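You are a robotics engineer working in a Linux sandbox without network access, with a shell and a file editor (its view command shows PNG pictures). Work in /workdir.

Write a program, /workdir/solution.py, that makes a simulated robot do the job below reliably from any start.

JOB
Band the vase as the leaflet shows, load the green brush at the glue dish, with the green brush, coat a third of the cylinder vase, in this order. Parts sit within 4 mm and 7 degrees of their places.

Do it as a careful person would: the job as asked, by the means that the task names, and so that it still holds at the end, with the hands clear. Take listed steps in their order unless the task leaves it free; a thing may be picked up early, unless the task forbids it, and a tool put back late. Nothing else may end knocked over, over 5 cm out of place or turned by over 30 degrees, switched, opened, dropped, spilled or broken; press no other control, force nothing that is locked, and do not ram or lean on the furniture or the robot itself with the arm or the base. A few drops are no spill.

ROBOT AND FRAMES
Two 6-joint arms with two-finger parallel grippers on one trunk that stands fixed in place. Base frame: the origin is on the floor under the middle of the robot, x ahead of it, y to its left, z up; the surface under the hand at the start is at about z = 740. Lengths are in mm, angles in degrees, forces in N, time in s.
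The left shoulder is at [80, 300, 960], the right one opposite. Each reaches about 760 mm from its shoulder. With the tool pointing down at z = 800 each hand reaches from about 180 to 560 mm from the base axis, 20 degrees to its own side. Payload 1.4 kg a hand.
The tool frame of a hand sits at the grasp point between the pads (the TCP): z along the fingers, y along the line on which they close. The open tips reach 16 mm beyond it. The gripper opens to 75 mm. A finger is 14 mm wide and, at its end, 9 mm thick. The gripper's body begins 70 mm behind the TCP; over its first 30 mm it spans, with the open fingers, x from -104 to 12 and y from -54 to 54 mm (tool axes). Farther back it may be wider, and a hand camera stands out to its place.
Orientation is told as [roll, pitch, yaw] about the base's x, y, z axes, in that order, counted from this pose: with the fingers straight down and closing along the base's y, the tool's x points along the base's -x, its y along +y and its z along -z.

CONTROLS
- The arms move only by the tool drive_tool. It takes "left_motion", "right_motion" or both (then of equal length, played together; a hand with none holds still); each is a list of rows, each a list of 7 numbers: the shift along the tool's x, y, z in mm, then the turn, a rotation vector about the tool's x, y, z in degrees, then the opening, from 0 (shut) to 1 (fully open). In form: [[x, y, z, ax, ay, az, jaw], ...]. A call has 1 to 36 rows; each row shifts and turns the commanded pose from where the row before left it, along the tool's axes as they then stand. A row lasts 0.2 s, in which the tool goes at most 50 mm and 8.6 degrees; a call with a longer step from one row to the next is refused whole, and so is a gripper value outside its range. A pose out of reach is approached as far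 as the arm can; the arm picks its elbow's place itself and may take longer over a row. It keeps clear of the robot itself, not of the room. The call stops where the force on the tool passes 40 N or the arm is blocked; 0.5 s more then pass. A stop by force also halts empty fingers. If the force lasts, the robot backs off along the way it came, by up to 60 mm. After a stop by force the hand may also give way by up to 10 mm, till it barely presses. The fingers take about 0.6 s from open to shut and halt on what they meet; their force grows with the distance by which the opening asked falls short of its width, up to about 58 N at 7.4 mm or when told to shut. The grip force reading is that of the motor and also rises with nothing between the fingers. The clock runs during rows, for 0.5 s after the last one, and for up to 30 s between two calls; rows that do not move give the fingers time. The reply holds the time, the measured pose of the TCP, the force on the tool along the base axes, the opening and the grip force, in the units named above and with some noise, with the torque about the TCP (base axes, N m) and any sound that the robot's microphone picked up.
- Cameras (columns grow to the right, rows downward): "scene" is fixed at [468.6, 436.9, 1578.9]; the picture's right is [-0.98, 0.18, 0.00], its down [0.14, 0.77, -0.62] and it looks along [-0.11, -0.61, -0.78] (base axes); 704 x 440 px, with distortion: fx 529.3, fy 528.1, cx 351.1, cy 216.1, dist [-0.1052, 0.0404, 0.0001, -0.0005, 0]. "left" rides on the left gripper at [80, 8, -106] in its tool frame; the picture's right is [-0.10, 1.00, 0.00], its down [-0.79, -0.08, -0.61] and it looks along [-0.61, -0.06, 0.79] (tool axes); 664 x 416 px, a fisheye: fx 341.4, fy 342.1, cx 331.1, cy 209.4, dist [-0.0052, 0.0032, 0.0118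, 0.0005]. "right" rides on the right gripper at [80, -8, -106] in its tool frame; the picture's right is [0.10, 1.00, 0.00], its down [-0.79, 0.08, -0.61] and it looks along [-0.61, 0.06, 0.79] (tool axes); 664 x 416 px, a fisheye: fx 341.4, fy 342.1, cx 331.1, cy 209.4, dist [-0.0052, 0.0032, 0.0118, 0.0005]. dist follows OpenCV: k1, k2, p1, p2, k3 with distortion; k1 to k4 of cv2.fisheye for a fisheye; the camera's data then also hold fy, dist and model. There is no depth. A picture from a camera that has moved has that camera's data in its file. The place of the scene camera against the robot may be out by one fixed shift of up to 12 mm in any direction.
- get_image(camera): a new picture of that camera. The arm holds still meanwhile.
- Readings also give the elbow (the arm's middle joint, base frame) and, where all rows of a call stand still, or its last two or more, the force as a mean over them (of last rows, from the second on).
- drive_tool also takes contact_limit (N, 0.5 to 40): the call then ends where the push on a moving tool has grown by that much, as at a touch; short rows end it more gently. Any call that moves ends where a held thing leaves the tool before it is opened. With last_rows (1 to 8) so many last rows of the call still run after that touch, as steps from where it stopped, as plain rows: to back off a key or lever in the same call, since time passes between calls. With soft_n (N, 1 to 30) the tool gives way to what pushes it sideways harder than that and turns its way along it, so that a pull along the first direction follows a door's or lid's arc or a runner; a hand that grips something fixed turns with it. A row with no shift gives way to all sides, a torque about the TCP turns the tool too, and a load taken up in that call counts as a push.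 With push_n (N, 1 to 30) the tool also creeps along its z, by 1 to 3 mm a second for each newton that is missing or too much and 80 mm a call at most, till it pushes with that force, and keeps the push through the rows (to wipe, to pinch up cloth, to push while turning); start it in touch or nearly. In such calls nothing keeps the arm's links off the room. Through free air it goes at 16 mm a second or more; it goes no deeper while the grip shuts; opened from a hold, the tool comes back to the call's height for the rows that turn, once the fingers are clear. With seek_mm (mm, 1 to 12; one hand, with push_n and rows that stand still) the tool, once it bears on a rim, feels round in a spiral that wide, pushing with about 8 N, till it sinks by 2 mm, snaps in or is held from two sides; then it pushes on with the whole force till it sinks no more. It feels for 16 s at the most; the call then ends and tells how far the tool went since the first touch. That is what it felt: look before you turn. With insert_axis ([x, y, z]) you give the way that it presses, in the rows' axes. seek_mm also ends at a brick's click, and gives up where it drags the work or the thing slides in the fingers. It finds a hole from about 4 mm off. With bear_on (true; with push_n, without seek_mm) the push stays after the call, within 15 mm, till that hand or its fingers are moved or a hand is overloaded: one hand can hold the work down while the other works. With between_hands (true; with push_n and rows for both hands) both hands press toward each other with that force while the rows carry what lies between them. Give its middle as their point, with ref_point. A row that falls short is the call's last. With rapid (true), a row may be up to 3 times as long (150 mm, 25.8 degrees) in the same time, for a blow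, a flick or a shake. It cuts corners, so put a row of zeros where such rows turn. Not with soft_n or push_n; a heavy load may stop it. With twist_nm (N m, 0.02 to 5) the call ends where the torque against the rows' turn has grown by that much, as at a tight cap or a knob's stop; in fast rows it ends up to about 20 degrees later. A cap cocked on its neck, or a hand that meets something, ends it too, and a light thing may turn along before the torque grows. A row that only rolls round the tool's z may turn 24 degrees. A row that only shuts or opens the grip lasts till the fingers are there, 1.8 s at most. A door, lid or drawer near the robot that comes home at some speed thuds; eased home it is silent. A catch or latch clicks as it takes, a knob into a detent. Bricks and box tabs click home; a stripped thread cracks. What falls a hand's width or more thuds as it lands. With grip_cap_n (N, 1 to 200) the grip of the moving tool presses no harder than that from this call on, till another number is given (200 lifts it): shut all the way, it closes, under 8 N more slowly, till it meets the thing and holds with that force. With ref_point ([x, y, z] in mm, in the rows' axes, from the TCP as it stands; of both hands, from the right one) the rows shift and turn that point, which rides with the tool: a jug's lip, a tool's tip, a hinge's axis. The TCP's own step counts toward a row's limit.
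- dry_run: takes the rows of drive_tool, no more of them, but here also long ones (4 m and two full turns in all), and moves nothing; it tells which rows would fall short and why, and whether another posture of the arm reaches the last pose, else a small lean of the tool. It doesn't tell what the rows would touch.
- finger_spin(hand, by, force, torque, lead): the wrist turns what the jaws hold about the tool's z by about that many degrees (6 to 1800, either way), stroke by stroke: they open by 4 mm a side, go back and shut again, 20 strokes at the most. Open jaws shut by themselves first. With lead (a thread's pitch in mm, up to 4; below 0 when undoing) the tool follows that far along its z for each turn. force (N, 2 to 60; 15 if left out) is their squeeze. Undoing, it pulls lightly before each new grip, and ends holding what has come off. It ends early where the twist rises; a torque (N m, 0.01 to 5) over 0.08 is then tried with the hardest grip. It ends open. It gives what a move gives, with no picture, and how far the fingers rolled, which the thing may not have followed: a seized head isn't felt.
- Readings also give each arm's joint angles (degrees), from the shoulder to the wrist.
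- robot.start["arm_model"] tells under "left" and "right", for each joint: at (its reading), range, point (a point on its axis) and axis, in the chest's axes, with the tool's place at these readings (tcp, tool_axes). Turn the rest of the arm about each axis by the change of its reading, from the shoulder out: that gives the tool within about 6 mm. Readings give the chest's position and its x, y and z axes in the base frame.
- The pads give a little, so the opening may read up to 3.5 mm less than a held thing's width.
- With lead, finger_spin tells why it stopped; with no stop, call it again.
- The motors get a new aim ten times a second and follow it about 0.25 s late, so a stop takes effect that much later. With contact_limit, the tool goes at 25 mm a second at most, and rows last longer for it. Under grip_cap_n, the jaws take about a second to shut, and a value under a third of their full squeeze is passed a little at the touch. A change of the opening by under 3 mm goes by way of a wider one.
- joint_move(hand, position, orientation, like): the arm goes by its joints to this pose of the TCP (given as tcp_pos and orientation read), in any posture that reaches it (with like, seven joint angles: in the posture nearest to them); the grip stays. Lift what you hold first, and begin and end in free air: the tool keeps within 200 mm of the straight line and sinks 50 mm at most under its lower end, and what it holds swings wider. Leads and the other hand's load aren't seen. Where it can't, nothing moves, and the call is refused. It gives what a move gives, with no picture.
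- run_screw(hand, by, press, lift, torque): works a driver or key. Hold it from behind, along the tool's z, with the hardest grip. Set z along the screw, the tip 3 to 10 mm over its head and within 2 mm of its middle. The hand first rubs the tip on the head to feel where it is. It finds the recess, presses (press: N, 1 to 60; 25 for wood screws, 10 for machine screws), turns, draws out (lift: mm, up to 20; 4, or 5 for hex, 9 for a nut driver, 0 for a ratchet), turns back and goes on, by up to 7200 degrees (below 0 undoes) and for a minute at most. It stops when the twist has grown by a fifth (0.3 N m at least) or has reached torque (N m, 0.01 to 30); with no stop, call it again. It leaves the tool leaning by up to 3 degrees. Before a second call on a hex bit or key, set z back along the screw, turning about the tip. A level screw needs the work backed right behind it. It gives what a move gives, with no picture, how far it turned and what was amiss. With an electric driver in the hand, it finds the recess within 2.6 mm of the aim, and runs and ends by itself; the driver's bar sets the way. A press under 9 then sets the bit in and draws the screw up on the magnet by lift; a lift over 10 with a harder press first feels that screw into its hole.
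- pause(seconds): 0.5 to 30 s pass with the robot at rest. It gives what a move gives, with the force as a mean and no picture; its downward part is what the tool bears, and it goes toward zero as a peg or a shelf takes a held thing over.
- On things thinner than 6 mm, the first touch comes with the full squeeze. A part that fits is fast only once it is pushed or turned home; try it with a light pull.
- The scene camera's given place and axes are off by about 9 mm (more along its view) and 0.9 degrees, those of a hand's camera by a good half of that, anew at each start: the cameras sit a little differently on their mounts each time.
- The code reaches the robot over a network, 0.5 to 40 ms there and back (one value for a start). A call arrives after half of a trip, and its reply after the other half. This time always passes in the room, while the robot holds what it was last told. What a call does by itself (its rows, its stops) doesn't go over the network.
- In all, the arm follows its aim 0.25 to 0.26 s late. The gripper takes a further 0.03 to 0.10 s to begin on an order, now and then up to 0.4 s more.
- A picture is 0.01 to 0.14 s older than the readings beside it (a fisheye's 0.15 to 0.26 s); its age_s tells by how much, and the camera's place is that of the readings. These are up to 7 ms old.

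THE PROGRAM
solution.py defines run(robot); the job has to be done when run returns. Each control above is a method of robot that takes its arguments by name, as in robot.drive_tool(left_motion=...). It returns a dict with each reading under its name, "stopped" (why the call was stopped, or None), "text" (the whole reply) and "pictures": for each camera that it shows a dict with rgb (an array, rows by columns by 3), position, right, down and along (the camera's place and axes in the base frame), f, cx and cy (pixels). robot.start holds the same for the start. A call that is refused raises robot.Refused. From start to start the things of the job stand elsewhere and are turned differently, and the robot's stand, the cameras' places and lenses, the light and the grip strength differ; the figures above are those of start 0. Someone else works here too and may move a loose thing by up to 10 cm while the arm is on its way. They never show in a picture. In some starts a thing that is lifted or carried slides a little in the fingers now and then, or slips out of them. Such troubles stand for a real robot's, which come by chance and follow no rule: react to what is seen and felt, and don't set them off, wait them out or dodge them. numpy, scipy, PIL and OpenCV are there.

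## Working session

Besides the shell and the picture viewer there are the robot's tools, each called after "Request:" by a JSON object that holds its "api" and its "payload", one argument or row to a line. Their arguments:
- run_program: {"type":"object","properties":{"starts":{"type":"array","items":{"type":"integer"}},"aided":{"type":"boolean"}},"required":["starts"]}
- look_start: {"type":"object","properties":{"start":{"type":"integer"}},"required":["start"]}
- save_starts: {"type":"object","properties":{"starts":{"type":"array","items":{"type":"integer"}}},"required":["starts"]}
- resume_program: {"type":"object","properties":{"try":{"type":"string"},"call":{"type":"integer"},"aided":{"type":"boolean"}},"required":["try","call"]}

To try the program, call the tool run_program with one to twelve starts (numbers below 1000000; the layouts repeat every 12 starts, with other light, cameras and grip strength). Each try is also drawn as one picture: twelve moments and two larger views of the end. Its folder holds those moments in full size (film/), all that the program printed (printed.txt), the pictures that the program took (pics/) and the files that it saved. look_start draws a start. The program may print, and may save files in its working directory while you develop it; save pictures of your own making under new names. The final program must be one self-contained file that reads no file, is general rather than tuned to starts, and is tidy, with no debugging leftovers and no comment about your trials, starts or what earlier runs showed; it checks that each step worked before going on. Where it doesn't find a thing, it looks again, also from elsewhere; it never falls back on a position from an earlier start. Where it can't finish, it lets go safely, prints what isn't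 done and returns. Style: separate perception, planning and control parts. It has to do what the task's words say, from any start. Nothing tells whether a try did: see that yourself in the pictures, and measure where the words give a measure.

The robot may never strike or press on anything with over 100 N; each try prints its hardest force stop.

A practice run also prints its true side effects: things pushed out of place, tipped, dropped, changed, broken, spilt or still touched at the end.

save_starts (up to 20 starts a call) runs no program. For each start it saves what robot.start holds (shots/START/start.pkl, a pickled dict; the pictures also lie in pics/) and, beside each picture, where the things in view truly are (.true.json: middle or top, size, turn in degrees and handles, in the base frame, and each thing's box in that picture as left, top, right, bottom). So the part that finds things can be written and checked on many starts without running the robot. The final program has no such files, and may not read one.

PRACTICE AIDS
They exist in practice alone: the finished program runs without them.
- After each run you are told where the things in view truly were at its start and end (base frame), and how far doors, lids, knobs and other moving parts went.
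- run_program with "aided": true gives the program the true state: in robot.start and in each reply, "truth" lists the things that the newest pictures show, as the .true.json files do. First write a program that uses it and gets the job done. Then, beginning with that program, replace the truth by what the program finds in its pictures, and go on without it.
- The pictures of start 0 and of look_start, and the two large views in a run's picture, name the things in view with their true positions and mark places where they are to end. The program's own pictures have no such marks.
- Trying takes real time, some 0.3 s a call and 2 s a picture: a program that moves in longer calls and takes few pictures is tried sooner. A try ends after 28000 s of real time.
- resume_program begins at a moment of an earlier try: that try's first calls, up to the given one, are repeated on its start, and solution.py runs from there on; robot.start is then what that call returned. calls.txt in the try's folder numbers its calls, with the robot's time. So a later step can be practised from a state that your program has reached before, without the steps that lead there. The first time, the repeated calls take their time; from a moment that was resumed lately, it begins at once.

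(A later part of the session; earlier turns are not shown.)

```bash
cd /workdir && cat src/30_view.py src/35_shapes.py
```

```text
# ======================================================================================
# Perception: pictures and outlines
# ======================================================================================

OPPONENT = np.array([[0.33, 0.45, 0.22], [-0.9, 0.0, 0.9], [-0.5, 1.0, -0.5]], np.float32)
ANY, BRIGHTER, BLUER, GREENER = np.zeros(3), X, Y, Z
PIXEL_SPREAD = 1.0


class View:
    """One picture, with its camera's lens and pose and the gradients that outlines are matched to."""

    def __init__(self, picture):
        left, _, right = np.linalg.svd(np.column_stack([picture["right"], picture["down"], picture["along"]]))
        self.given = pose(left @ right, picture["position"])
        self.pose, self.posture = self.given, None
        self.focal = np.array([picture["f"], picture.get("fy", picture["f"])])
        self.centre = np.array([picture["cx"], picture["cy"]])
        self.lens = np.r_[picture.get("dist", []), np.zeros(5)]
        self.fisheye = picture.get("model") == "fisheye"
        rgb = np.asarray(picture["rgb"], np.float32)
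        self.height, self.width = rgb.shape[:2]
        brightness = rgb.min(axis=2)
        low, high = np.percentile(brightness, [86, 98])
        bright = rgb[(brightness >= low) & (brightness <= high)]
        unclipped = bright[bright.max(axis=1) < 252]
        white = np.maximum(np.median(unclipped if len(unclipped) > 500 else bright, axis=0), 20)
        self.rgb = cv2.GaussianBlur(rgb / white, (0, 0), 0.5)
        self.colour = self.rgb @ OPPONENT.T
        self.colour[..., 1:] = cv2.GaussianBlur(self.colour[..., 1:], (0, 0), 0.9)
        gain = 1 / (8 * np.sqrt(np.maximum(cv2.blur(self.colour[..., 0], (7, 7)), 0.15)))[..., None]
        self.dx = cv2.Sobel(self.colour, cv2.CV_32F, 1, 0) * gain
        self.dy = cv2.Sobel(self.colour, cv2.CV_32F, 0, 1) * gain
        self.free = np.zeros((self.height, self.width), np.uint8)
        self.free[2:-2, 2:-2] = 1
        self.open_to = np.full((self.height, self.width), 9999, np.float32)

    @property
    def eye(self):
        return self.pose[:3, 3]

    def project(self, points):
        """Pixels of points in the base frame; points out of the lens's field go far outside."""
        p = local(self.pose, points)
        across = np.hypot(p[..., 0], p[..., 1]) + 1e-9
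        angle = np.arctan2(across, p[..., 2])
        k = self.lens
        if self.fisheye:
            a = np.minimum(angle, 1.35) ** 2
            plane = p[..., :2] * (angle * (1 + a * (k[0] + a * (k[1] + a * (k[2] + a * k[3])))) / across)[..., None]
        else:
            plane = p[..., :2] * (np.tan(np.minimum(angle, 1.1)) / across)[..., None]
            x, y = plane[..., 0], plane[..., 1]
            r = x * x + y * y
            skew = np.stack([2 * k[2] * x * y + k[3] * (r + 2 * x * x), k[2] * (r + 2 * y * y) + 2 * k[3] * x * y], -1)
            r = np.minimum(r, 1.0)
            plane = plane * (1 + r * (k[0] + r * (k[1] + r * k[4])))[..., None] + skew
        return plane * self.focal + self.centre

    def rays(self, pixels):
        """Unit directions, in the base frame, in which these pixels look."""
        plane = (np.asarray(pixels, float) - self.centre) / self.focal
        bent = np.linalg.norm(plane, axis=-1) + 1e-9
        true, k = bent, self.lens
        for _ in range(8):
            a = true * true
            true = bent / (1 + a * (k[0] + a * (k[1] + (a * (k[2] + a * k[3]) if self.fisheye else a * k[4]))))
        angle = true if self.fisheye else np.arctan(true)
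        ray = np.concatenate([plane * (np.sin(angle) / bent)[..., None], np.cos(angle)[..., None]], -1)
        return ray @ self.pose[:3, :3].T

    def on_level(self, pixels, z):
        rays = self.rays(pixels)
        return self.eye + rays * ((z - self.eye[2]) / np.minimum(rays[..., 2], -1e-3))[..., None]

    def sample(self, image, pixels, smooth=True):
        """Values of an image of this view at pixels of any shape; zero outside of it."""
        flat = np.asarray(pixels, np.float32).reshape(-1, 2)
        count = len(flat)
        grid = np.zeros((count // 1024 + 1, 1024, 2), np.float32)
        grid.reshape(-1, 2)[:count] = flat
        values = cv2.remap(image, grid, None, cv2.INTER_LINEAR if smooth else cv2.INTER_NEAREST)
        return values.reshape(grid.size // 2, -1)[:count].reshape(np.shape(pixels)[:-1] + image.shape[2:])

    def sees(self, points, pixels=None):
        pixels = self.project(points) if pixels is None else pixels
        offsets = points - self.eye
        return self.sample(self.open_to * self.free, pixels, smooth=False) ** 2 > dot(offsets, offsets)

    def hide(self, points, margin=2):
        """Mark what a convex body covers as not to be looked at."""
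        pixels = np.clip(self.project(points), -2000, 2000)
        hull = cv2.convexHull(np.round(pixels).astype(np.int32))
        cv2.fillConvexPoly(self.free, hull, 0)
        cv2.polylines(self.free, [hull], True, 0, 2 * margin + 1)

    def hide_behind_balls(self, balls):
        """Mark what lies behind some balls (x, y, z, radius) as not in sight."""
        seen = local(self.pose, balls[:, :3])
        distances = np.linalg.norm(seen, axis=1)
        radii = 1.15 * self.focal[0] * balls[:, 3] / (distances if self.fisheye else seen[:, 2]) + 1
        pixels = self.project(balls[:, :3])
        for k in np.argsort(-distances):
            if seen[k, 2] > balls[k, 3]:
                cv2.circle(self.open_to, np.round(pixels[k]).astype(int).tolist(), round(radii[k]), float(distances[k]), -1)

    def hide_behind_boxes(self, boxes):
        """Mark what lies behind some boxes as not in sight."""
        rays = self.rays(np.mgrid[1.5:self.width:4, 1.5:self.height:4].T)
        for box in boxes:
            origin, ways = local(box.frame, self.eye), rays @ box.frame[:3, :3] + 1e-9
            walls = np.array([-box.half - origin, box.half - origin])[:, None, None] / ways
            entering, leaving = walls.min(0).max(-1), walls.max(0).min(-1)
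            distances = np.where((entering > 0) & (entering < leaving), entering, 9999).astype(np.float32)
            self.open_to = np.minimum(self.open_to, cv2.resize(distances, self.free.shape[::-1], interpolation=cv2.INTER_NEAREST))

    def edge_strength(self, pixels, normals, change):
        """How much of an edge lies across the normals: of the given change of colour, or of any if that is zero."""
        dx, dy = self.sample(self.dx, pixels), self.sample(self.dy, pixels)
        nx, ny = normals[..., :1].astype(np.float32), normals[..., 1:].astype(np.float32)
        across, along = dx * nx + dy * ny, dy * nx - dx * ny
        any_change = np.sqrt(dot(across, across)) - 0.7 * np.sqrt(dot(along, along))
        this_change = dot(across, change) - 0.7 * np.abs(dot(along, change))
        strength = np.where(change.any(axis=-1), this_change, any_change)
        return np.maximum(strength, 0) * self.sample(self.free, pixels, smooth=False)


@dataclass
class Outline:
    """Points on a thing's visible edges, in its own frame.

    `change` is how the colour changes toward the side that `outward` points to, and `contrast` is
    the edge strength from which an edge counts as half sure."""
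    points: np.ndarray
    tangents: np.ndarray
    outward: np.ndarray
    change: np.ndarray
    contrast: np.ndarray

    @staticmethod
    def of(points, tangents, outward, change=ANY, contrast=0.015, keep=True):
        count = len(points)
        parts = [np.broadcast_to(v, (count, 3)) for v in (points, tangents, outward, change)]
        parts.append(np.broadcast_to(contrast, count))
        return Outline(*(part[np.broadcast_to(keep, count)] for part in parts))

    @staticmethod
    def line(a, b, count, outward, **style):
        share = (np.arange(count)[:, None] + 0.5) / count
        a, b = np.asarray(a, float), np.asarray(b, float)
        return Outline.of(a + (b - a) * share, unit(b - a), outward, **style)

    @staticmethod
    def join(outlines):
        return Outline(*(np.concatenate(parts) for parts in zip(*(vars(o).values() for o in outlines))))

    def only(self, keep):
        return Outline(*(part[keep] for part in vars(self).values()))

    def at(self, frame):
        rotation = frame[:3, :3].T
        return replace(self, points=carry(frame, self.points), tangents=self.tangents @ rotation, outward=self.outward @ rotation)

    def in_view(self, view, frame):
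        """The points' places, their pixels, and the picture's outward normals there."""
        points = carry(frame, self.points)
        pixels = view.project(points)
        along = unit(view.project(points + 0.5 * self.tangents @ frame[:3, :3].T) - pixels)
        normals = np.stack([along[:, 1], -along[:, 0]], axis=1)
        beyond = view.project(points + 0.5 * self.outward @ frame[:3, :3].T) - pixels
        return points, pixels, normals * np.where((beyond * normals).sum(1) < 0, -1, 1)[:, None]


@dataclass
class Match:
    """A pose fitted to pictures: `support` is the share of the seen outline that met an edge."""
    pose: np.ndarray
    support: float = 0.0
    seen: int = 0
    information: np.ndarray = field(default_factory=lambda: np.zeros((6, 6)))

    def covariance_at(self, point, prior):
        """How uncertain the fit leaves a point of the thing."""
        about = transport(self.pose[:3, 3], point)[:3]
        return about @ np.linalg.solve(np.eye(6) + prior @ self.information / PIXEL_SPREAD ** 2, prior) @ about.T


def edges_near(view, outline, frame, covariance, peaks=5):
    """For each outline point: its pixel shift per step of the frame, and the edges along its normal."""
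    points, pixels, normals = outline.in_view(view, frame)
    slope = np.stack([((view.project(points + 0.2 * axis) - pixels) * normals).sum(1) for axis in (X, Y, Z)], 1) / 0.2
    jacobian = np.c_[slope, np.cross(points - frame[:3, 3], slope) * RAD]
    visible = view.sees(points, pixels)
    jacobian, pixels, normals, outline = jacobian[visible], pixels[visible], normals[visible], outline.only(visible)
    if not visible.any():
        return jacobian, np.zeros((0, peaks)), np.zeros((0, peaks))
    reach = np.clip(2.5 * np.sqrt(np.einsum("ni,ij,nj->n", jacobian, covariance, jacobian)) + 2, 3, 60)
    offsets = np.arange(-math.ceil(reach.max()), math.ceil(reach.max()) + 0.5)
    probes = pixels[:, None] + offsets[:, None] * normals[:, None]
    tangents = normals[:, None, ::-1] * [1, -1]
    profile = sum(view.edge_strength(probes + side * tangents, normals[:, None], outline.change[:, None])
                  for side in (-1, 0, 1)) / 3
    before, here, after = profile[:, :-2], profile[:, 1:-1], profile[:, 2:]
    places = offsets[1:-1] + 0.5 * (before - after) / np.minimum(before - 2 * here + after, -1e-9)
    crest = (here >= before) & (here > after) & (np.abs(offsets[1:-1]) <= reach[:, None])
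    sureness = crest * here ** 2 / (here ** 2 + outline.contrast[:, None] ** 2)
    best = np.argsort(-sureness, axis=1)[:, :peaks]
    sureness = np.take_along_axis(sureness, best, 1)
    return jacobian, np.where(sureness > 0, np.take_along_axis(places, best, 1), 0), sureness


def best_step(jacobian, places, sureness, mean, covariance, tries):
    """The step, near `mean`, that lays most outline points on edges. Also gives each point's weight."""
    precision = np.linalg.inv(covariance)
    draws = np.random.default_rng(0).standard_normal((tries, 6)) @ np.linalg.cholesky(covariance).T
    steps = np.vstack([np.zeros(6), mean, mean + draws])
    spread = float(np.sqrt(np.einsum("ni,ij,nj->n", jacobian, covariance, jacobian).mean()))
    widths = np.geomspace(max(spread / 3, 1.0) if tries else 1.0, 0.6, 7)
    for width, kept in zip(widths, (60, 30, 15, 8, 4, 2, 1)):
        for _ in range(2):
            gaps = places - (steps @ jacobian.T)[..., None]
            votes = sureness * np.exp(-0.5 * np.minimum((gaps / width) ** 2, 40))
            pick = votes.argmax(2)[..., None]
            weights = np.take_along_axis(votes, pick, 2)[..., 0]
            cost = 0.5 * np.einsum("ki,ij,kj->k", steps - mean, precision, steps - mean)
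            order = np.argsort(cost - weights.sum(1))[:kept]
            weights, aims = weights[order], places[np.arange(len(places)), pick[order, :, 0]]
            normal = np.einsum("kn,ni,nj->kij", weights / width ** 2, jacobian, jacobian, optimize=True) + precision
            right = (weights * aims / width ** 2) @ jacobian + precision @ mean
            steps = np.linalg.solve(normal, right[..., None])[..., 0]
    return steps[0], weights[0]


def align(views, shape, guess, spread, tries=300):
    """Fit a shape's pose to the edges in some views.

    shape(eye) gives the Outline as seen from a point in the shape's frame. spread is the guess's
    uncertainty: six standard deviations or their covariance."""
    covariance = np.diag(np.square(spread)) if np.ndim(spread) == 1 else spread
    covariance = covariance + 1e-6 * np.eye(6)
    match = Match(guess)
    for scale, draws in ((1.0, tries), (0.1, tries // 3), (0.0, 0)):
        frame = match.pose
        found = [edges_near(v, shape(local(frame, v.eye)), frame, covariance * scale) for v in views]
        jacobian, places, sureness = (np.concatenate(part) for part in zip(*found))
        if len(jacobian) < 8:
            return Match(guess)
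        step, weights = best_step(jacobian, places, sureness, difference(guess, frame), covariance, draws)
        match = Match(nudged(frame, step), float(weights.mean()), len(weights), (jacobian.T * weights) @ jacobian)
    return match



def spread_about(pivot, spread, frame):
    """Covariance of a frame that shifts and turns with these standard deviations in a pivot's frame."""
    about = transport(pivot[:3, 3], frame[:3, 3]) @ np.kron(np.eye(2), pivot[:3, :3])
    return about @ np.diag(np.square(spread)) @ about.T



# ======================================================================================
# Perception: what the things look like
# ======================================================================================

TABLE_Z = 740.0
BOARD_Z, BOARD_HALF, BOARD_RIM = 748.0, np.array([200.0, 110.0]), 2.2


def finger_shape(hand, opening):
    """The fingers' outline as the hand's camera sees it, in the tool frame."""
    outer = np.array([(7.5, 2.1, 13.4), (7.5, 6.8, -12.7), (7.5, 22.5, -50.5)])
    inner = np.array([(0.1, 0, 15.4), (-4.1, 0, 15.2), (-16.4, 0, 1.6), (-43.1, 0, -39.0)])
    tip = np.array([(7.5, 0.3, 13.7), (7.5, 1.7, 13.7)])
    style = dict(change=BRIGHTER, contrast=0.04)
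    lines = []
    for side in (-1, 1):
        for corners, counts, outward in ((outer, (12, 24), side * Y), (inner, (4, 12, 10), -side * Y), (tip, (3,), Z)):
            corners = (corners + opening / 2 * Y) * [1, side, 1]
            lines += [Outline.line(a, b, count, outward, **style) for a, b, count in zip(corners, corners[1:], counts)]
    side = SIDE[hand]
    lines.append(Outline.line((7.5, side * (opening / 2 - 15), -63.9), (7.5, side * (opening / 2 - 30), -63.9), 8, Z, **style))
    lines.append(Outline.line((0.6, -side, -70.55), (0.6, -13 * side, -70.55), 8, Z, **style))
    outline = Outline.join(lines)
    return lambda eye: outline


def rectangle_sides(half):
    corners = np.c_[np.multiply(half, [[1, 1], [-1, 1], [-1, -1], [1, -1]]), np.zeros(4)]
    return [(a, b, np.cross(unit(b - a), Z)) for a, b in zip(corners, np.roll(corners, -1, axis=0))]


def board_shape(eye):
    """The board's far edges against the table and the near edges of its felt; the frame is on its top."""
    lines = []
    for a, b, outward in rectangle_sides(BOARD_HALF):
        count = int(length(b - a) / 6)
        if (eye - a) @ outward > -0.1 * eye[2]:
            inset = BOARD_RIM * outward
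            lines.append(Outline.line(a - inset, b - inset, count, outward, change=-BLUER, contrast=0.015))
        else:
            lines.append(Outline.line(a, b, count, outward, change=unit(BRIGHTER - BLUER), contrast=0.04))
    return Outline.join(lines)


NEAR, FAR, ROUND = (0, 80), (80, 180), (0, 180)


def circle(eye, radius, z, count, arc=ROUND, **style):
    """A circle about z, or the part of it that lies between two angles from the eye's side."""
    turns = (np.arange(count) + 0.5) / count * 360 - 180
    angles = (heading(eye) + turns[(abs(turns) >= arc[0]) & (abs(turns) <= arc[1])]) * RAD
    outward = np.c_[np.cos(angles), np.sin(angles), np.zeros(len(angles))]
    return Outline.of(radius * outward + z * Z, np.cross(Z, outward), outward, **style)


def flanks(eye, radius, bottom, top, count, **style):
    """The two lines along which the eye grazes a cylinder about z."""
    spread = math.degrees(math.acos(min(radius / max(math.hypot(eye[0], eye[1]), 1e-6), 1)))
    sides = [direction(heading(eye) + sign * spread) for sign in (-1, 1)]
    return Outline.join(Outline.line(radius * side + bottom * Z, radius * side + top * Z, count, side, keep=spread > 45, **style)
                        for side in sides)


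def elevation_of(eye, z):
    return math.degrees(math.atan2(eye[2] - z, math.hypot(eye[0], eye[1])))


def band_shape(height, rim, bore):
    def shape(eye):
        above = elevation_of(eye, height)
        return Outline.join([
            flanks(eye, 29.5, 2, height - 2, 4 if above > 25 else 8, contrast=0.025),
            circle(eye, 29.5, 0, 36, NEAR, contrast=0.02, keep=above < 68),
            circle(eye, rim, height, 44, NEAR, change=-BRIGHTER, contrast=0.03, keep=above > 8),
            circle(eye, rim, height, 44, FAR, contrast=0.03, keep=above > 8),
            circle(eye, bore, height, 44, change=BRIGHTER, contrast=0.03, keep=above > 14)])
    return shape


def vase_shape(eye):
    above = elevation_of(eye, 145)
    glass = dict(change=unit(BRIGHTER + BLUER), contrast=0.02)
    return Outline.join([
        flanks(eye, 25.1, 3, 142, 24, **glass),
        circle(eye, 24.3, 0, 40, NEAR if elevation_of(eye, 0) > 0 else FAR, contrast=0.015),
        circle(eye, 22.0, 8.7, 30, NEAR if elevation_of(eye, 8.7) > 0 else FAR, **glass),
        circle(eye, 25.2, 145, 40, FAR if above > 0 else NEAR, contrast=0.015),
        circle(eye, 24.8, 145, 40, NEAR, change=-BRIGHTER, contrast=0.012, keep=above > 8)])


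def pedestal_shape(eye):
    above = elevation_of(eye, 64)
    return Outline.join([
        circle(eye, 51.6, 0, 64, NEAR, contrast=0.015),
        circle(eye, 51.5, 5.9, 64, (80, 125), contrast=0.015),
        flanks(eye, 31.0, 50, 62, 4, contrast=0.015),
        circle(eye, 30.1, 47.7, 30, NEAR, change=BRIGHTER, contrast=0.012),
        circle(eye, 31.2, 64, 44, FAR, contrast=0.015, keep=above > 5),
        circle(eye, 31.2, 64, 44, NEAR, change=-BRIGHTER, contrast=0.012, keep=above > 12),
        circle(eye, 25.1, 64, 44, FAR, change=BRIGHTER, contrast=0.015, keep=above > 18),
        circle(eye, 26.1, 50.6, 44, (115, 180), change=-BRIGHTER, contrast=0.015, keep=above > 25)])


HANDLE = np.array([(-104, 2.1, 2.1), (-70, 3.5, 3.5), (-30, 4.8, 4.8), (10, 5.5, 5.5), (39, 4.7, 4.7)])
FERRULE = np.array([(44, 4.7, 4.7), (79, 9.5, 2.2)])
BRISTLES = np.array([(79, 9.5, 2.2), (93, 10.9, 2.2), (104, 9.9, 0.8)])
BRUSH_TIP, BRUSH_HALF_WIDTH = 106.0, 10.0


def brush_shape(eye):
    """The brush, with x toward its bristles and z across their flat face."""
    across = unit(np.cross(X, eye))
    green, gold = dict(change=-GREENER, contrast=0.012), dict(change=BLUER, contrast=0.025)
    hair = dict(contrast=0.025)
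    collar = 42 * X + 4.4 * np.cross(across, X)
    lines = [Outline.line(-106.4 * X - across, -106.4 * X + across, 2, -X, **green),
             Outline.line(collar - 2.5 * across, collar + 2.5 * across, 4, X, change=-BLUER, contrast=0.025),
             Outline.line((104.5, -7, 0), (104.5, 7, 0), 5, X, keep=abs(across[1]) > 0.4, **hair)]
    for stations, counts, style in ((HANDLE, (7, 8, 8, 6), green), (FERRULE, (8,), gold), (BRISTLES, (4, 4), hair)):
        half = stations * [0, 1, 1]
        for outward in (across, -across):
            corners = stations * X + half * unit(half * outward)
            lines += [Outline.line(a, b, count, outward, **style) for a, b, count in zip(corners, corners[1:], counts)]
    return Outline.join(lines)


GLUE_HALF, GLUE_CORNER, GLUE_LEVEL = np.array([28.7, 57.7]), 18.4, 9.6
DISH_HALF, DISH_HEIGHT = np.array([32.0, 64.0]), 26.0


def dish_shape(eye):
    """The edge of the glue, which is bluer than the glass around it."""
    style = dict(change=-unit(BLUER + 0.25 * BRIGHTER), contrast=0.012)
    lines = []
    for a, b, outward in rectangle_sides(GLUE_HALF - GLUE_CORNER):
        corner = np.array([direction(heading(outward) + angle) for angle in (12, 34, 56, 78)])
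        out = GLUE_CORNER * outward + GLUE_LEVEL * Z
        lines += [Outline.line(a + out, b + out, round(length(b - a) / 4), outward, **style),
                  Outline.of(b + GLUE_CORNER * corner + GLUE_LEVEL * Z, np.cross(Z, corner), corner, **style)]
    return Outline.join(lines)


LEAFLET_HALF_WIDTH, LEAFLET_LENGTH = 210.0, 297.0
LEAFLET_SHEET = pose(turn(61 * X), (0, 0, 6))


def leaflet_shape(eye):
    """The sheet's edges, its ruled lines and its one large round figure; the frame is under its lower edge."""
    w, h = LEAFLET_HALF_WIDTH, LEAFLET_LENGTH
    lines = [Outline.line((-w, 0, 0), (w, 0, 0), 40, -Y, change=-BRIGHTER, contrast=0.03),
             Outline.line((-w, h, 0), (w, h, 0), 20, Y, change=-BRIGHTER, contrast=0.03),
             Outline.line((-200, 140, 0), (200, 140, 0), 30, Y, contrast=0.015),
             *(Outline.line((x, 8, 0), (x, 265, 0), 20, X, contrast=0.015) for x in (-w, -68, 68, w))]
    figure = circle(X, 51.5, 0, 30, change=BRIGHTER, contrast=0.03)
    return Outline.join([*lines, figure.at(pose(position=(135, 65, 0)))]).at(LEAFLET_SHEET)


@dataclass(eq=False)
class Kind:
    """What is known of a thing beforehand. A round thing's frame is at the middle of its foot, with z up its axis."""
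    name: str
    shape: Callable
    solids: list
    radius: float = 0.0
    height: float = 0.0
    balls: np.ndarray = None
    weight: float = 0.0
    grip_width: float = 0.0

    def middle(self, frame):
        return carry(frame, self.height / 2 * Z)


def ball_ring(radius, z, size, count):
    return np.array([(*(radius * direction(angle) + z * Z), size) for angle in np.arange(count) * 360 / count])


PEDESTAL = Kind("pedestal", pedestal_shape, [drum(52, 0, 11), drum(32, 0, 18), drum(20, 0, 48), drum(31.5, 47, 64)], 52, 64,
                np.vstack([ball_ring(46, 6, 6, 14), ball_ring(22, 55, 9, 8)]), 4.3, 62.0)
VASE = Kind("vase", vase_shape, [drum(25, 0, 145)], 25, 145,
            np.vstack([ball_row((0, 0, 25, 25), (0, 0, 120, 25), 5), ball_ring(18, 7, 7, 8), ball_ring(18, 138, 7, 8)]), 2.0, 49.4)
WIDE_BAND = Kind("wide band", band_shape(20, 29.5, 26.5), [drum(29, 0, 20)], 29, 20, ball_ring(20, 10, 10, 8), 0.3, 55.8)
LIPPED_BAND = Kind("lipped band", band_shape(16, 28.6, 21.5), [drum(29, 0, 16)], 29, 16, ball_ring(21, 8, 8, 8), 0.3, 55.8)
BRUSH = Kind("brush", brush_shape, [block((-106, -5, -5), (60, 5, 5)), block((60, -10, -4), (106, 10, 4))],
             balls=np.vstack([ball_row((-102, 0, 0, 4), (55, 0, 0, 6), 12), ball_row((70, 0, 0, 8), (98, 0, 0, 9), 3)]), weight=0.15)
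DISH = Kind("glue dish", dish_shape, [block((*-DISH_HALF, 0), (*DISH_HALF, DISH_HEIGHT))])
LEAFLET = Kind("leaflet", leaflet_shape, [block((-212, -8, -50), (212, 299, 1)).at(LEAFLET_SHEET), block((-212, 60, 0), (212, 192, 100)),
                                          block((-212, 120, 0), (212, 192, 220))])
BOARD_SOLIDS = [block((*-BOARD_HALF, -8), (*BOARD_HALF, 0)), block((-82, -100, 0), (-68, -60, 24)), block((18, -100, 0), (32, -60, 24))]
BRUSH_ON_RESTS = pose(position=(-12, -80, 23))
KINDS = (LEAFLET, PEDESTAL, VASE, WIDE_BAND, LIPPED_BAND, BRUSH, DISH)
SCREENS = {PEDESTAL: drum(31, 48, 63), WIDE_BAND: drum(30, 0, 20), LIPPED_BAND: drum(30, 0, 16)}


@dataclass
class Seat:
    """Where a part belongs on its base: the heights there at which its foot enters and comes to rest,
    and by how much it may miss the mouth."""
    base: Kind
    mouth: float
    rest: float
    slack: float


SEATS = {VASE: Seat(PEDESTAL, 64, 50, 1.5), WIDE_BAND: Seat(VASE, 145, 14, 0.8), LIPPED_BAND: Seat(VASE, 145, 132, 0.8)}


def shape_among(kinds, places):
    """The outline of some things as one shape, in the first one's frame, less what the others hide of it."""
    to_first = inverse(places[kinds[0]])

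    def shape(eye):
        outlines = []
        for kind in kinds:
            frame = to_first @ places[kind]
            outline = kind.shape(local(frame, eye)).at(frame)
            sights = outline.points[:, None] + unit(eye - outline.points)[:, None] * np.arange(3, 100, 4)[:, None]
            for other in SCREENS.keys() & places.keys() - {kind}:
                clear = SCREENS[other].at(to_first @ places[other]).distance(sights).min(axis=1) > 0
                outline, sights = outline.only(clear), sights[clear]
            outlines.append(outline)
        return Outline.join(outlines)
    return shape
```

```bash
cd /workdir && cat src/36_search.py src/40_calibration.py
```

```text
# ======================================================================================
# Perception: searching for things
# ======================================================================================

AREA_LOW, AREA_HIGH = np.array([100.0, -560.0]), np.array([900.0, 560.0])


def level_grid(low, high, spacing, z):
    """Points on a level, by rows of y and columns of x."""
    xs, ys = np.meshgrid(np.arange(low[0], high[0], spacing), np.arange(low[1], high[1], spacing))
    return np.stack([xs, ys, np.full(xs.shape, z)], axis=-1)


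def find_board(views):
    """Roughly the board's pose, with its y away from the robot."""
    spacing = 4.0
    grid = level_grid(AREA_LOW, AREA_HIGH, spacing, BOARD_Z)
    evidence = np.zeros(grid.shape[:2], np.float32)
    for view in views:
        pixels = view.project(grid)
        light, blue, green = np.moveaxis(view.sample(view.colour, pixels), -1, 0)
        felt = (blue > 0.16 * light) & (light > 0.22) & (np.abs(green) < 0.1 * light)
        evidence += (felt - 0.6 * (light > 0.7) * ~felt) * view.sees(grid, pixels)
    offsets = level_grid((-232, -232), (233, 233), spacing, 0)
    best, board = -np.inf, None
    for yaw in np.arange(-180, 0, 1.5):
        inside = np.clip((BOARD_HALF - np.abs(local(flat_pose(0, 0, 0, yaw), offsets)[..., :2])).min(-1) / spacing, 0, 1)
        scores = cv2.filter2D(np.clip(evidence, -1, 1), -1, (inside / inside.sum()).astype(np.float32), borderType=cv2.BORDER_CONSTANT)
        if scores.max() > best:
            best, board = scores.max(), flat_pose(*grid.reshape(-1, 3)[scores.argmax()], yaw)
    return board


USUAL_EYE = np.array([220.0, 0.0, 300.0])
CHANCE_SUPPORT = 0.2


def frames_of(rotations, positions):
    frames = np.zeros(np.shape(positions)[:-1] + (4, 4)) + np.eye(4)
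    frames[..., :3, :3], frames[..., :3, 3] = rotations, positions
    return frames


def turns(vectors):
    return Rotation.from_rotvec(vectors, degrees=True).as_matrix()


def beyond_board(board, places):
    """How far places lie outside the board, and which way."""
    on_board = local(board, places)[..., :2]
    beyond = (on_board - np.clip(on_board, -BOARD_HALF, BOARD_HALF)) @ board[:3, :2].T
    return np.linalg.norm(beyond, axis=-1), unit(beyond)


def on_ground(board, places):
    return np.c_[places[:, :2], np.where(beyond_board(board, places)[0] > 0, TABLE_Z, BOARD_Z)]


def standing(board, places, radius):
    """Poses of a round thing that stands at these places: on the board, on the table, or aslant on the board's edge."""
    gap, outward = beyond_board(board, places)
    slope = np.arcsin((BOARD_Z - TABLE_Z) / (radius + gap)) * ((gap > 0) & (gap < radius))
    height = np.where(gap > 0, TABLE_Z + radius * np.sin(slope), BOARD_Z)
    return frames_of(turns(np.cross(Z, outward) * slope[:, None] / RAD), np.c_[places[:, :2], height])


def lying(places, yaws):
    """Level poses at all these places with all these headings."""
    return frames_of(turns(np.outer(yaws, Z)), np.repeat(places[:, None], len(yaws), axis=1)).reshape(-1, 4, 4)


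def toppled(board, leaflet):
    """Poses of the vase lying flat or leaning on the leaflet."""
    ground = on_ground(board, level_grid(AREA_LOW, AREA_HIGH, 10.0, TABLE_Z).reshape(-1, 3))
    poses = [lying(ground, np.arange(0, 360, 15)) @ pose(turn(90 * Y), (-VASE.height / 2, 0, VASE.radius))]
    if leaflet is not None:
        bases = lying(ground[np.abs(local(leaflet, ground)[:, 1] + 50) < 75], heading(leaflet[:3, 1]) + np.arange(-60, 61, 12))
        for tilt in range(20, 76, 7):
            leaning = bases @ pose(turn(tilt * Y), VASE.radius * math.sin(tilt * RAD) * Z)
            rim = local(leaflet @ LEAFLET_SHEET, (leaning @ (0, 0, VASE.height, 1))[:, :3])
            poses.append(leaning[(np.abs(rim[:, 2] - 18) < 16) & (np.abs(rim[:, 0]) < LEAFLET_HALF_WIDTH + 20)])
    return np.concatenate(poses)


def most_coloured(views, places, colour, count):
    """The places that show most of a colour, in the views that see them."""
    total, seen = np.zeros(len(places)), np.zeros(len(places))
    for view in views:
        pixels = view.project(places)
        visible = view.sees(places, pixels)
        total += visible * colour(*view.sample(view.colour, pixels).T)
        seen += visible
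    return places[np.argsort(-total / (seen + 0.7))[:count]]


def rough_scores(views, kind, frames, count, reach):
    """For many poses of a thing, how much better than chance some of its outline points find an edge within reach."""
    outline = kind.shape(USUAL_EYE)
    outline = outline.only(np.linspace(0, len(outline.points) - 1, min(count, len(outline.points))).astype(int))
    scores = np.zeros(len(frames))
    for view, first in itertools.product(views, range(0, len(frames), 4000)):
        batch = frames[first:first + 4000]
        rotations, origins = batch[:, :3, :3], batch[:, :3, 3]
        if kind.radius:
            axes = rotations[:, :, 2]
            across = unit(np.cross(axes, view.eye - origins))
            rotations = np.stack([np.cross(across, axes), across, axes], axis=-1)
        points, tangents, outward = (part @ np.swapaxes(rotations, 1, 2) for part in (outline.points, outline.tangents, outline.outward))
        points = points + origins[:, None]
        pixels = view.project(points)
        visible = view.sees(points, pixels)
        along = unit(view.project((points + tangents)[visible]) - pixels[visible])
        facing = np.sign(dot(np.cross(tangents[visible], points[visible] - view.eye), outward[visible]))
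        normals = along[:, ::-1] * [1, -1] * facing[:, None]
        which = np.nonzero(visible)
        strength = np.max([view.edge_strength(pixels[visible] + offset * normals, normals, outline.change[which[1]].astype(np.float32))
                           for offset in np.arange(-reach, reach + 1, 2)], axis=0)
        sureness = strength ** 2 / (strength ** 2 + outline.contrast[which[1]] ** 2)
        scores[first:first + 4000] += np.bincount(which[0], sureness - CHANCE_SUPPORT, len(batch))
    return scores


def merit(match):
    return (match.support - CHANCE_SUPPORT) * math.sqrt(match.seen)


def search(views, kind, frames, spread, count=4):
    """Matches of a thing near the few of these poses that the pictures bear out best, the best first."""
    frames = frames[np.argsort(-rough_scores(views, kind, frames, 16, 2))[:300]]
    steps = np.random.default_rng(0).normal(0, np.multiply(spread, 0.6), (6, len(frames), 6)).reshape(-1, 6)
    frames = np.tile(frames, (6, 1, 1))
    frames = frames_of(turns(steps[:, 3:]) @ frames[:, :3, :3], frames[:, :3, 3] + steps[:, :3])
    frames = frames[np.argsort(-rough_scores(views, kind, frames, 64, 1))]
    matches = []
    while len(frames) and len(matches) < count:
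        matches.append(align(views, kind.shape, frames[0], spread, 150))
        long_axis = 2 if kind.radius else 0
        alike = (np.linalg.norm(frames[:, :3, 3] - frames[0, :3, 3], axis=1) < 14) & (frames[:, :3, long_axis] @ frames[0, :3, long_axis] > 0.9)
        frames = frames[~alike]
    return sorted(matches, key=merit, reverse=True)


def likely_poses(views, kind, board, leaflet):
    """Poses in which a thing may rest, and how far its true pose may be from the nearest of them."""
    places = level_grid(AREA_LOW, AREA_HIGH, 5.0, TABLE_Z).reshape(-1, 3)
    if leaflet is not None:
        places = places[np.any(np.abs(local(leaflet, places)[:, :2] - (0, 95)) > (LEAFLET_HALF_WIDTH, 95), axis=1)]
    if kind is LEAFLET:
        places = carry(board, level_grid((-160, 105), (160, 235), 6.0, TABLE_Z - BOARD_Z).reshape(-1, 3))
        return lying(places, heading(board[:3, 0]) + np.arange(-15, 16, 2)), (4, 4, 1, 0.3, 0.3, 1.2)
    if kind is DISH:
        places = on_ground(board, places) + GLUE_LEVEL * Z
        places = most_coloured(views, places, lambda light, blue, green: light * (abs(blue - 0.085 * light) < 0.045 * light), 900)
        return lying(places - GLUE_LEVEL * Z, np.arange(0, 180, 7.5)), (3, 3, 1, 0.3, 0.3, 4)
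    if kind is BRUSH:
        places = np.vstack([places + (dx, dx, z) for dx in (0, 2.5) for z in (6, 14, 22, 31)])
        places = most_coloured(views, places, lambda light, blue, green: np.minimum(green, 0.06), 400)
        return lying(places, np.arange(0, 360, 4)), (4, 4, 4, 3, 3, 2.5)
    slant = 200 / (kind.radius + kind.height)
    return standing(board, places, kind.radius), (3, 3, 2, slant, slant, 0)



# ======================================================================================
# Perception: where the hands and cameras truly are
# ======================================================================================

BACKLASH = np.array([0.135, 0.04, 0.0, 0.07, 0.095, 0.2])
JOINT_FLEX = np.array([0.0, 0.0, -0.05, 0.5, 0.9, 0.0])
ARM_SPREAD = np.array([1.0, 1.0, 1.0, 2.0, 2.0, 2.8,        # the joints' zeros
                       0.0, 0.1, 0.15, 0.3, 0.3, 0.0,       # their flex, per N m
                       1.0, 1.0, 1.0, 0.35, 0.35, 0.35,     # the camera on its mount
                       5.0, 4.0, 3.0, 0.4, 0.6, 0.1]) + 1e-3  # the arm on the trunk
SCENE_SPREAD = np.array([9.0, 9.0, 10.0, 0.6, 0.6, 0.6])
POSTURE_SPREAD = np.array([0.6, 0.6, 0.6, 0.12, 0.12, 0.12])


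@dataclass
class Posture:
    """An arm as its motors read, and on which side of its backlash (-1 to 1) each joint rests."""
    hand: str
    joints: np.ndarray
    side: np.ndarray = field(default_factory=lambda: np.zeros(6))
    opening: float = FULL_OPENING


class Calibration:
    """A Kalman filter over the arms' hidden errors, the scene camera's, and the board's place."""
    PART = {"left": slice(0, 24), "right": slice(24, 48), "scene": slice(48, 54), "board": slice(54, 57)}

    def __init__(self):
        self.state = np.zeros(57)
        self.covariance = np.diag(np.r_[ARM_SPREAD, ARM_SPREAD, SCENE_SPREAD, 10, 10, 2.5] ** 2)
        self.mount = {hand: nominal_mount(hand) for hand in HANDS}
        self.mount_support = dict.fromkeys(HANDS, 0.0)
        self.board_settled = False

    @property
    def board(self):
        x, y, yaw = self.state[self.PART["board"]]
        return flat_pose(x, y, BOARD_Z, yaw)

    def frames(self, hand, joints, side=0.0):
        """The true frames of an arm's links and tool, for one posture or an array of them."""
        zeros, flex, mount, trunk = self.state[self.PART[hand]].reshape(4, 6)
        torques = gravity_torques(link_frames(hand, joints))
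        frames = link_frames(hand, joints + zeros + (JOINT_FLEX + flex) * torques - BACKLASH * side)
        foot = pose(position=(60, 300 * SIDE[hand], 960))
        frames[..., 6, :, :] = frames[..., 6, :, :] @ nudged(self.mount[hand], mount) @ inverse(self.mount[hand])
        return nudged(foot, trunk) @ inverse(foot) @ frames

    def tool(self, posture):
        return self.frames(posture.hand, posture.joints, posture.side)[6]

    def joints_for(self, hand, tool, side=np.zeros(6), slack=0.0):
        """The motor angles that truly put the tool at a pose, or None."""
        read = tool
        for _ in range(3):
            joints = solve_joints(hand, read, slack + 8)
            if joints is None:
                return None
            read = tool_pose(hand, joints) @ inverse(self.tool(Posture(hand, joints, side))) @ tool
        return solve_joints(hand, read, slack)

    def camera(self, view):
        """A camera's expected pose, and its step per unit of each number of the state."""
        posture, slopes = view.posture, np.zeros((6, len(self.state)))
        if posture is None:
            slopes[:, self.PART["scene"]] = np.eye(6)
            return nudged(view.given, self.state[self.PART["scene"]]), slopes
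        camera = self.tool(posture) @ self.mount[posture.hand]
        frames = link_frames(posture.hand, posture.joints)
        joints = joint_jacobian(frames, camera[:3, 3])
        slopes[:, self.PART[posture.hand]] = np.c_[joints, joints * gravity_torques(frames), np.kron(np.eye(2), frames[-1][:3, :3]),
                                                   transport(frames[0][:3, 3], camera[:3, 3])]
        return camera, slopes

    def find_mount(self, view, posture):
        """Learn where the camera sits on the hand from how it sees the fingers."""
        view.pose = nominal_mount(posture.hand)
        covariance = spread_about(pose(position=view.eye), (4.5, 3.5, 5.0, 0.3, 0.05, 0.3), pose())
        match = align([view], finger_shape(posture.hand, posture.opening), pose(), covariance, 900)
        if match.support > self.mount_support[posture.hand]:
            self.mount[posture.hand] = inverse(match.pose) @ view.pose
            self.mount_support[posture.hand] = match.support

    def learn(self, view):
        """Match the board in a view, update the state from it and set the view's true pose."""
        view.pose, slopes = self.camera(view)
        board = self.board
        about = transport(view.eye, board[:3, 3])
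        seeming = -about @ slopes
        seeming[[0, 1, 5], np.arange(54, 57)] = 1
        own = np.diag(POSTURE_SPREAD ** 2) * (view.posture is not None)
        expected = seeming @ self.covariance @ seeming.T + about @ own @ about.T
        loose = np.trace(expected[:3, :3]) > 40
        match = align([view], board_shape, board, expected * 1.5, 1500 if loose else 100)
        if match.support < 0.5 or match.seen < (70 if loose else 30):
            return False
        step = difference(match.pose, board)
        gain = np.linalg.solve(np.eye(6) + match.information @ expected / PIXEL_SPREAD ** 2, match.information / PIXEL_SPREAD ** 2)
        pull = np.linalg.solve(expected * 1.5 + 1e-6 * np.eye(6), step)
        pull = pull + gain @ (step - expected @ pull)
        if pull @ expected @ pull > 40:
            return False
        self.state = self.state + self.covariance @ seeming.T @ pull
        self.covariance = self.covariance - self.covariance @ seeming.T @ gain @ seeming @ self.covariance
        view.pose = nudged(self.camera(view)[0], -own @ about.T @ pull)
        return True

    def revise(self, view):
        """Set a view's pose by the board without learning from it. Tells whether the board was matched."""
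        before = self.state, self.covariance
        matched = self.learn(view)
        self.state, self.covariance = before
        return matched

    def expect_board(self, views):
        """Forget the board's place, and take it roughly from some views."""
        part, board = self.PART["board"], find_board(views)
        self.state[part] = *board[:2, 3], heading(board[:3, 0])
        self.covariance[part] = self.covariance[:, part] = 0
        self.covariance[part, part] = np.diag(np.square([25.0, 25.0, 3.5]))

    def settle_board(self, views):
        """Find the board's place from several views. It then counts as known, and all else is measured against it."""
        self.expect_board(views)
        before, outcomes = (self.state, self.covariance), []
        for first in range(len(views)):
            self.state, self.covariance = before
            outcomes.append((sum(self.learn(view) for view in views[first:] + views[:first]), self.state, self.covariance))
            if outcomes[-1][0] >= len(views) - 1:
                break
        _, self.state, covariance = max(outcomes, key=lambda outcome: outcome[0])
        across = covariance[:, self.PART["board"]]
        self.covariance = covariance - across @ np.linalg.solve(across[self.PART["board"]] + 1e-3 * np.eye(3), across.T)
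        self.board_settled = True
```

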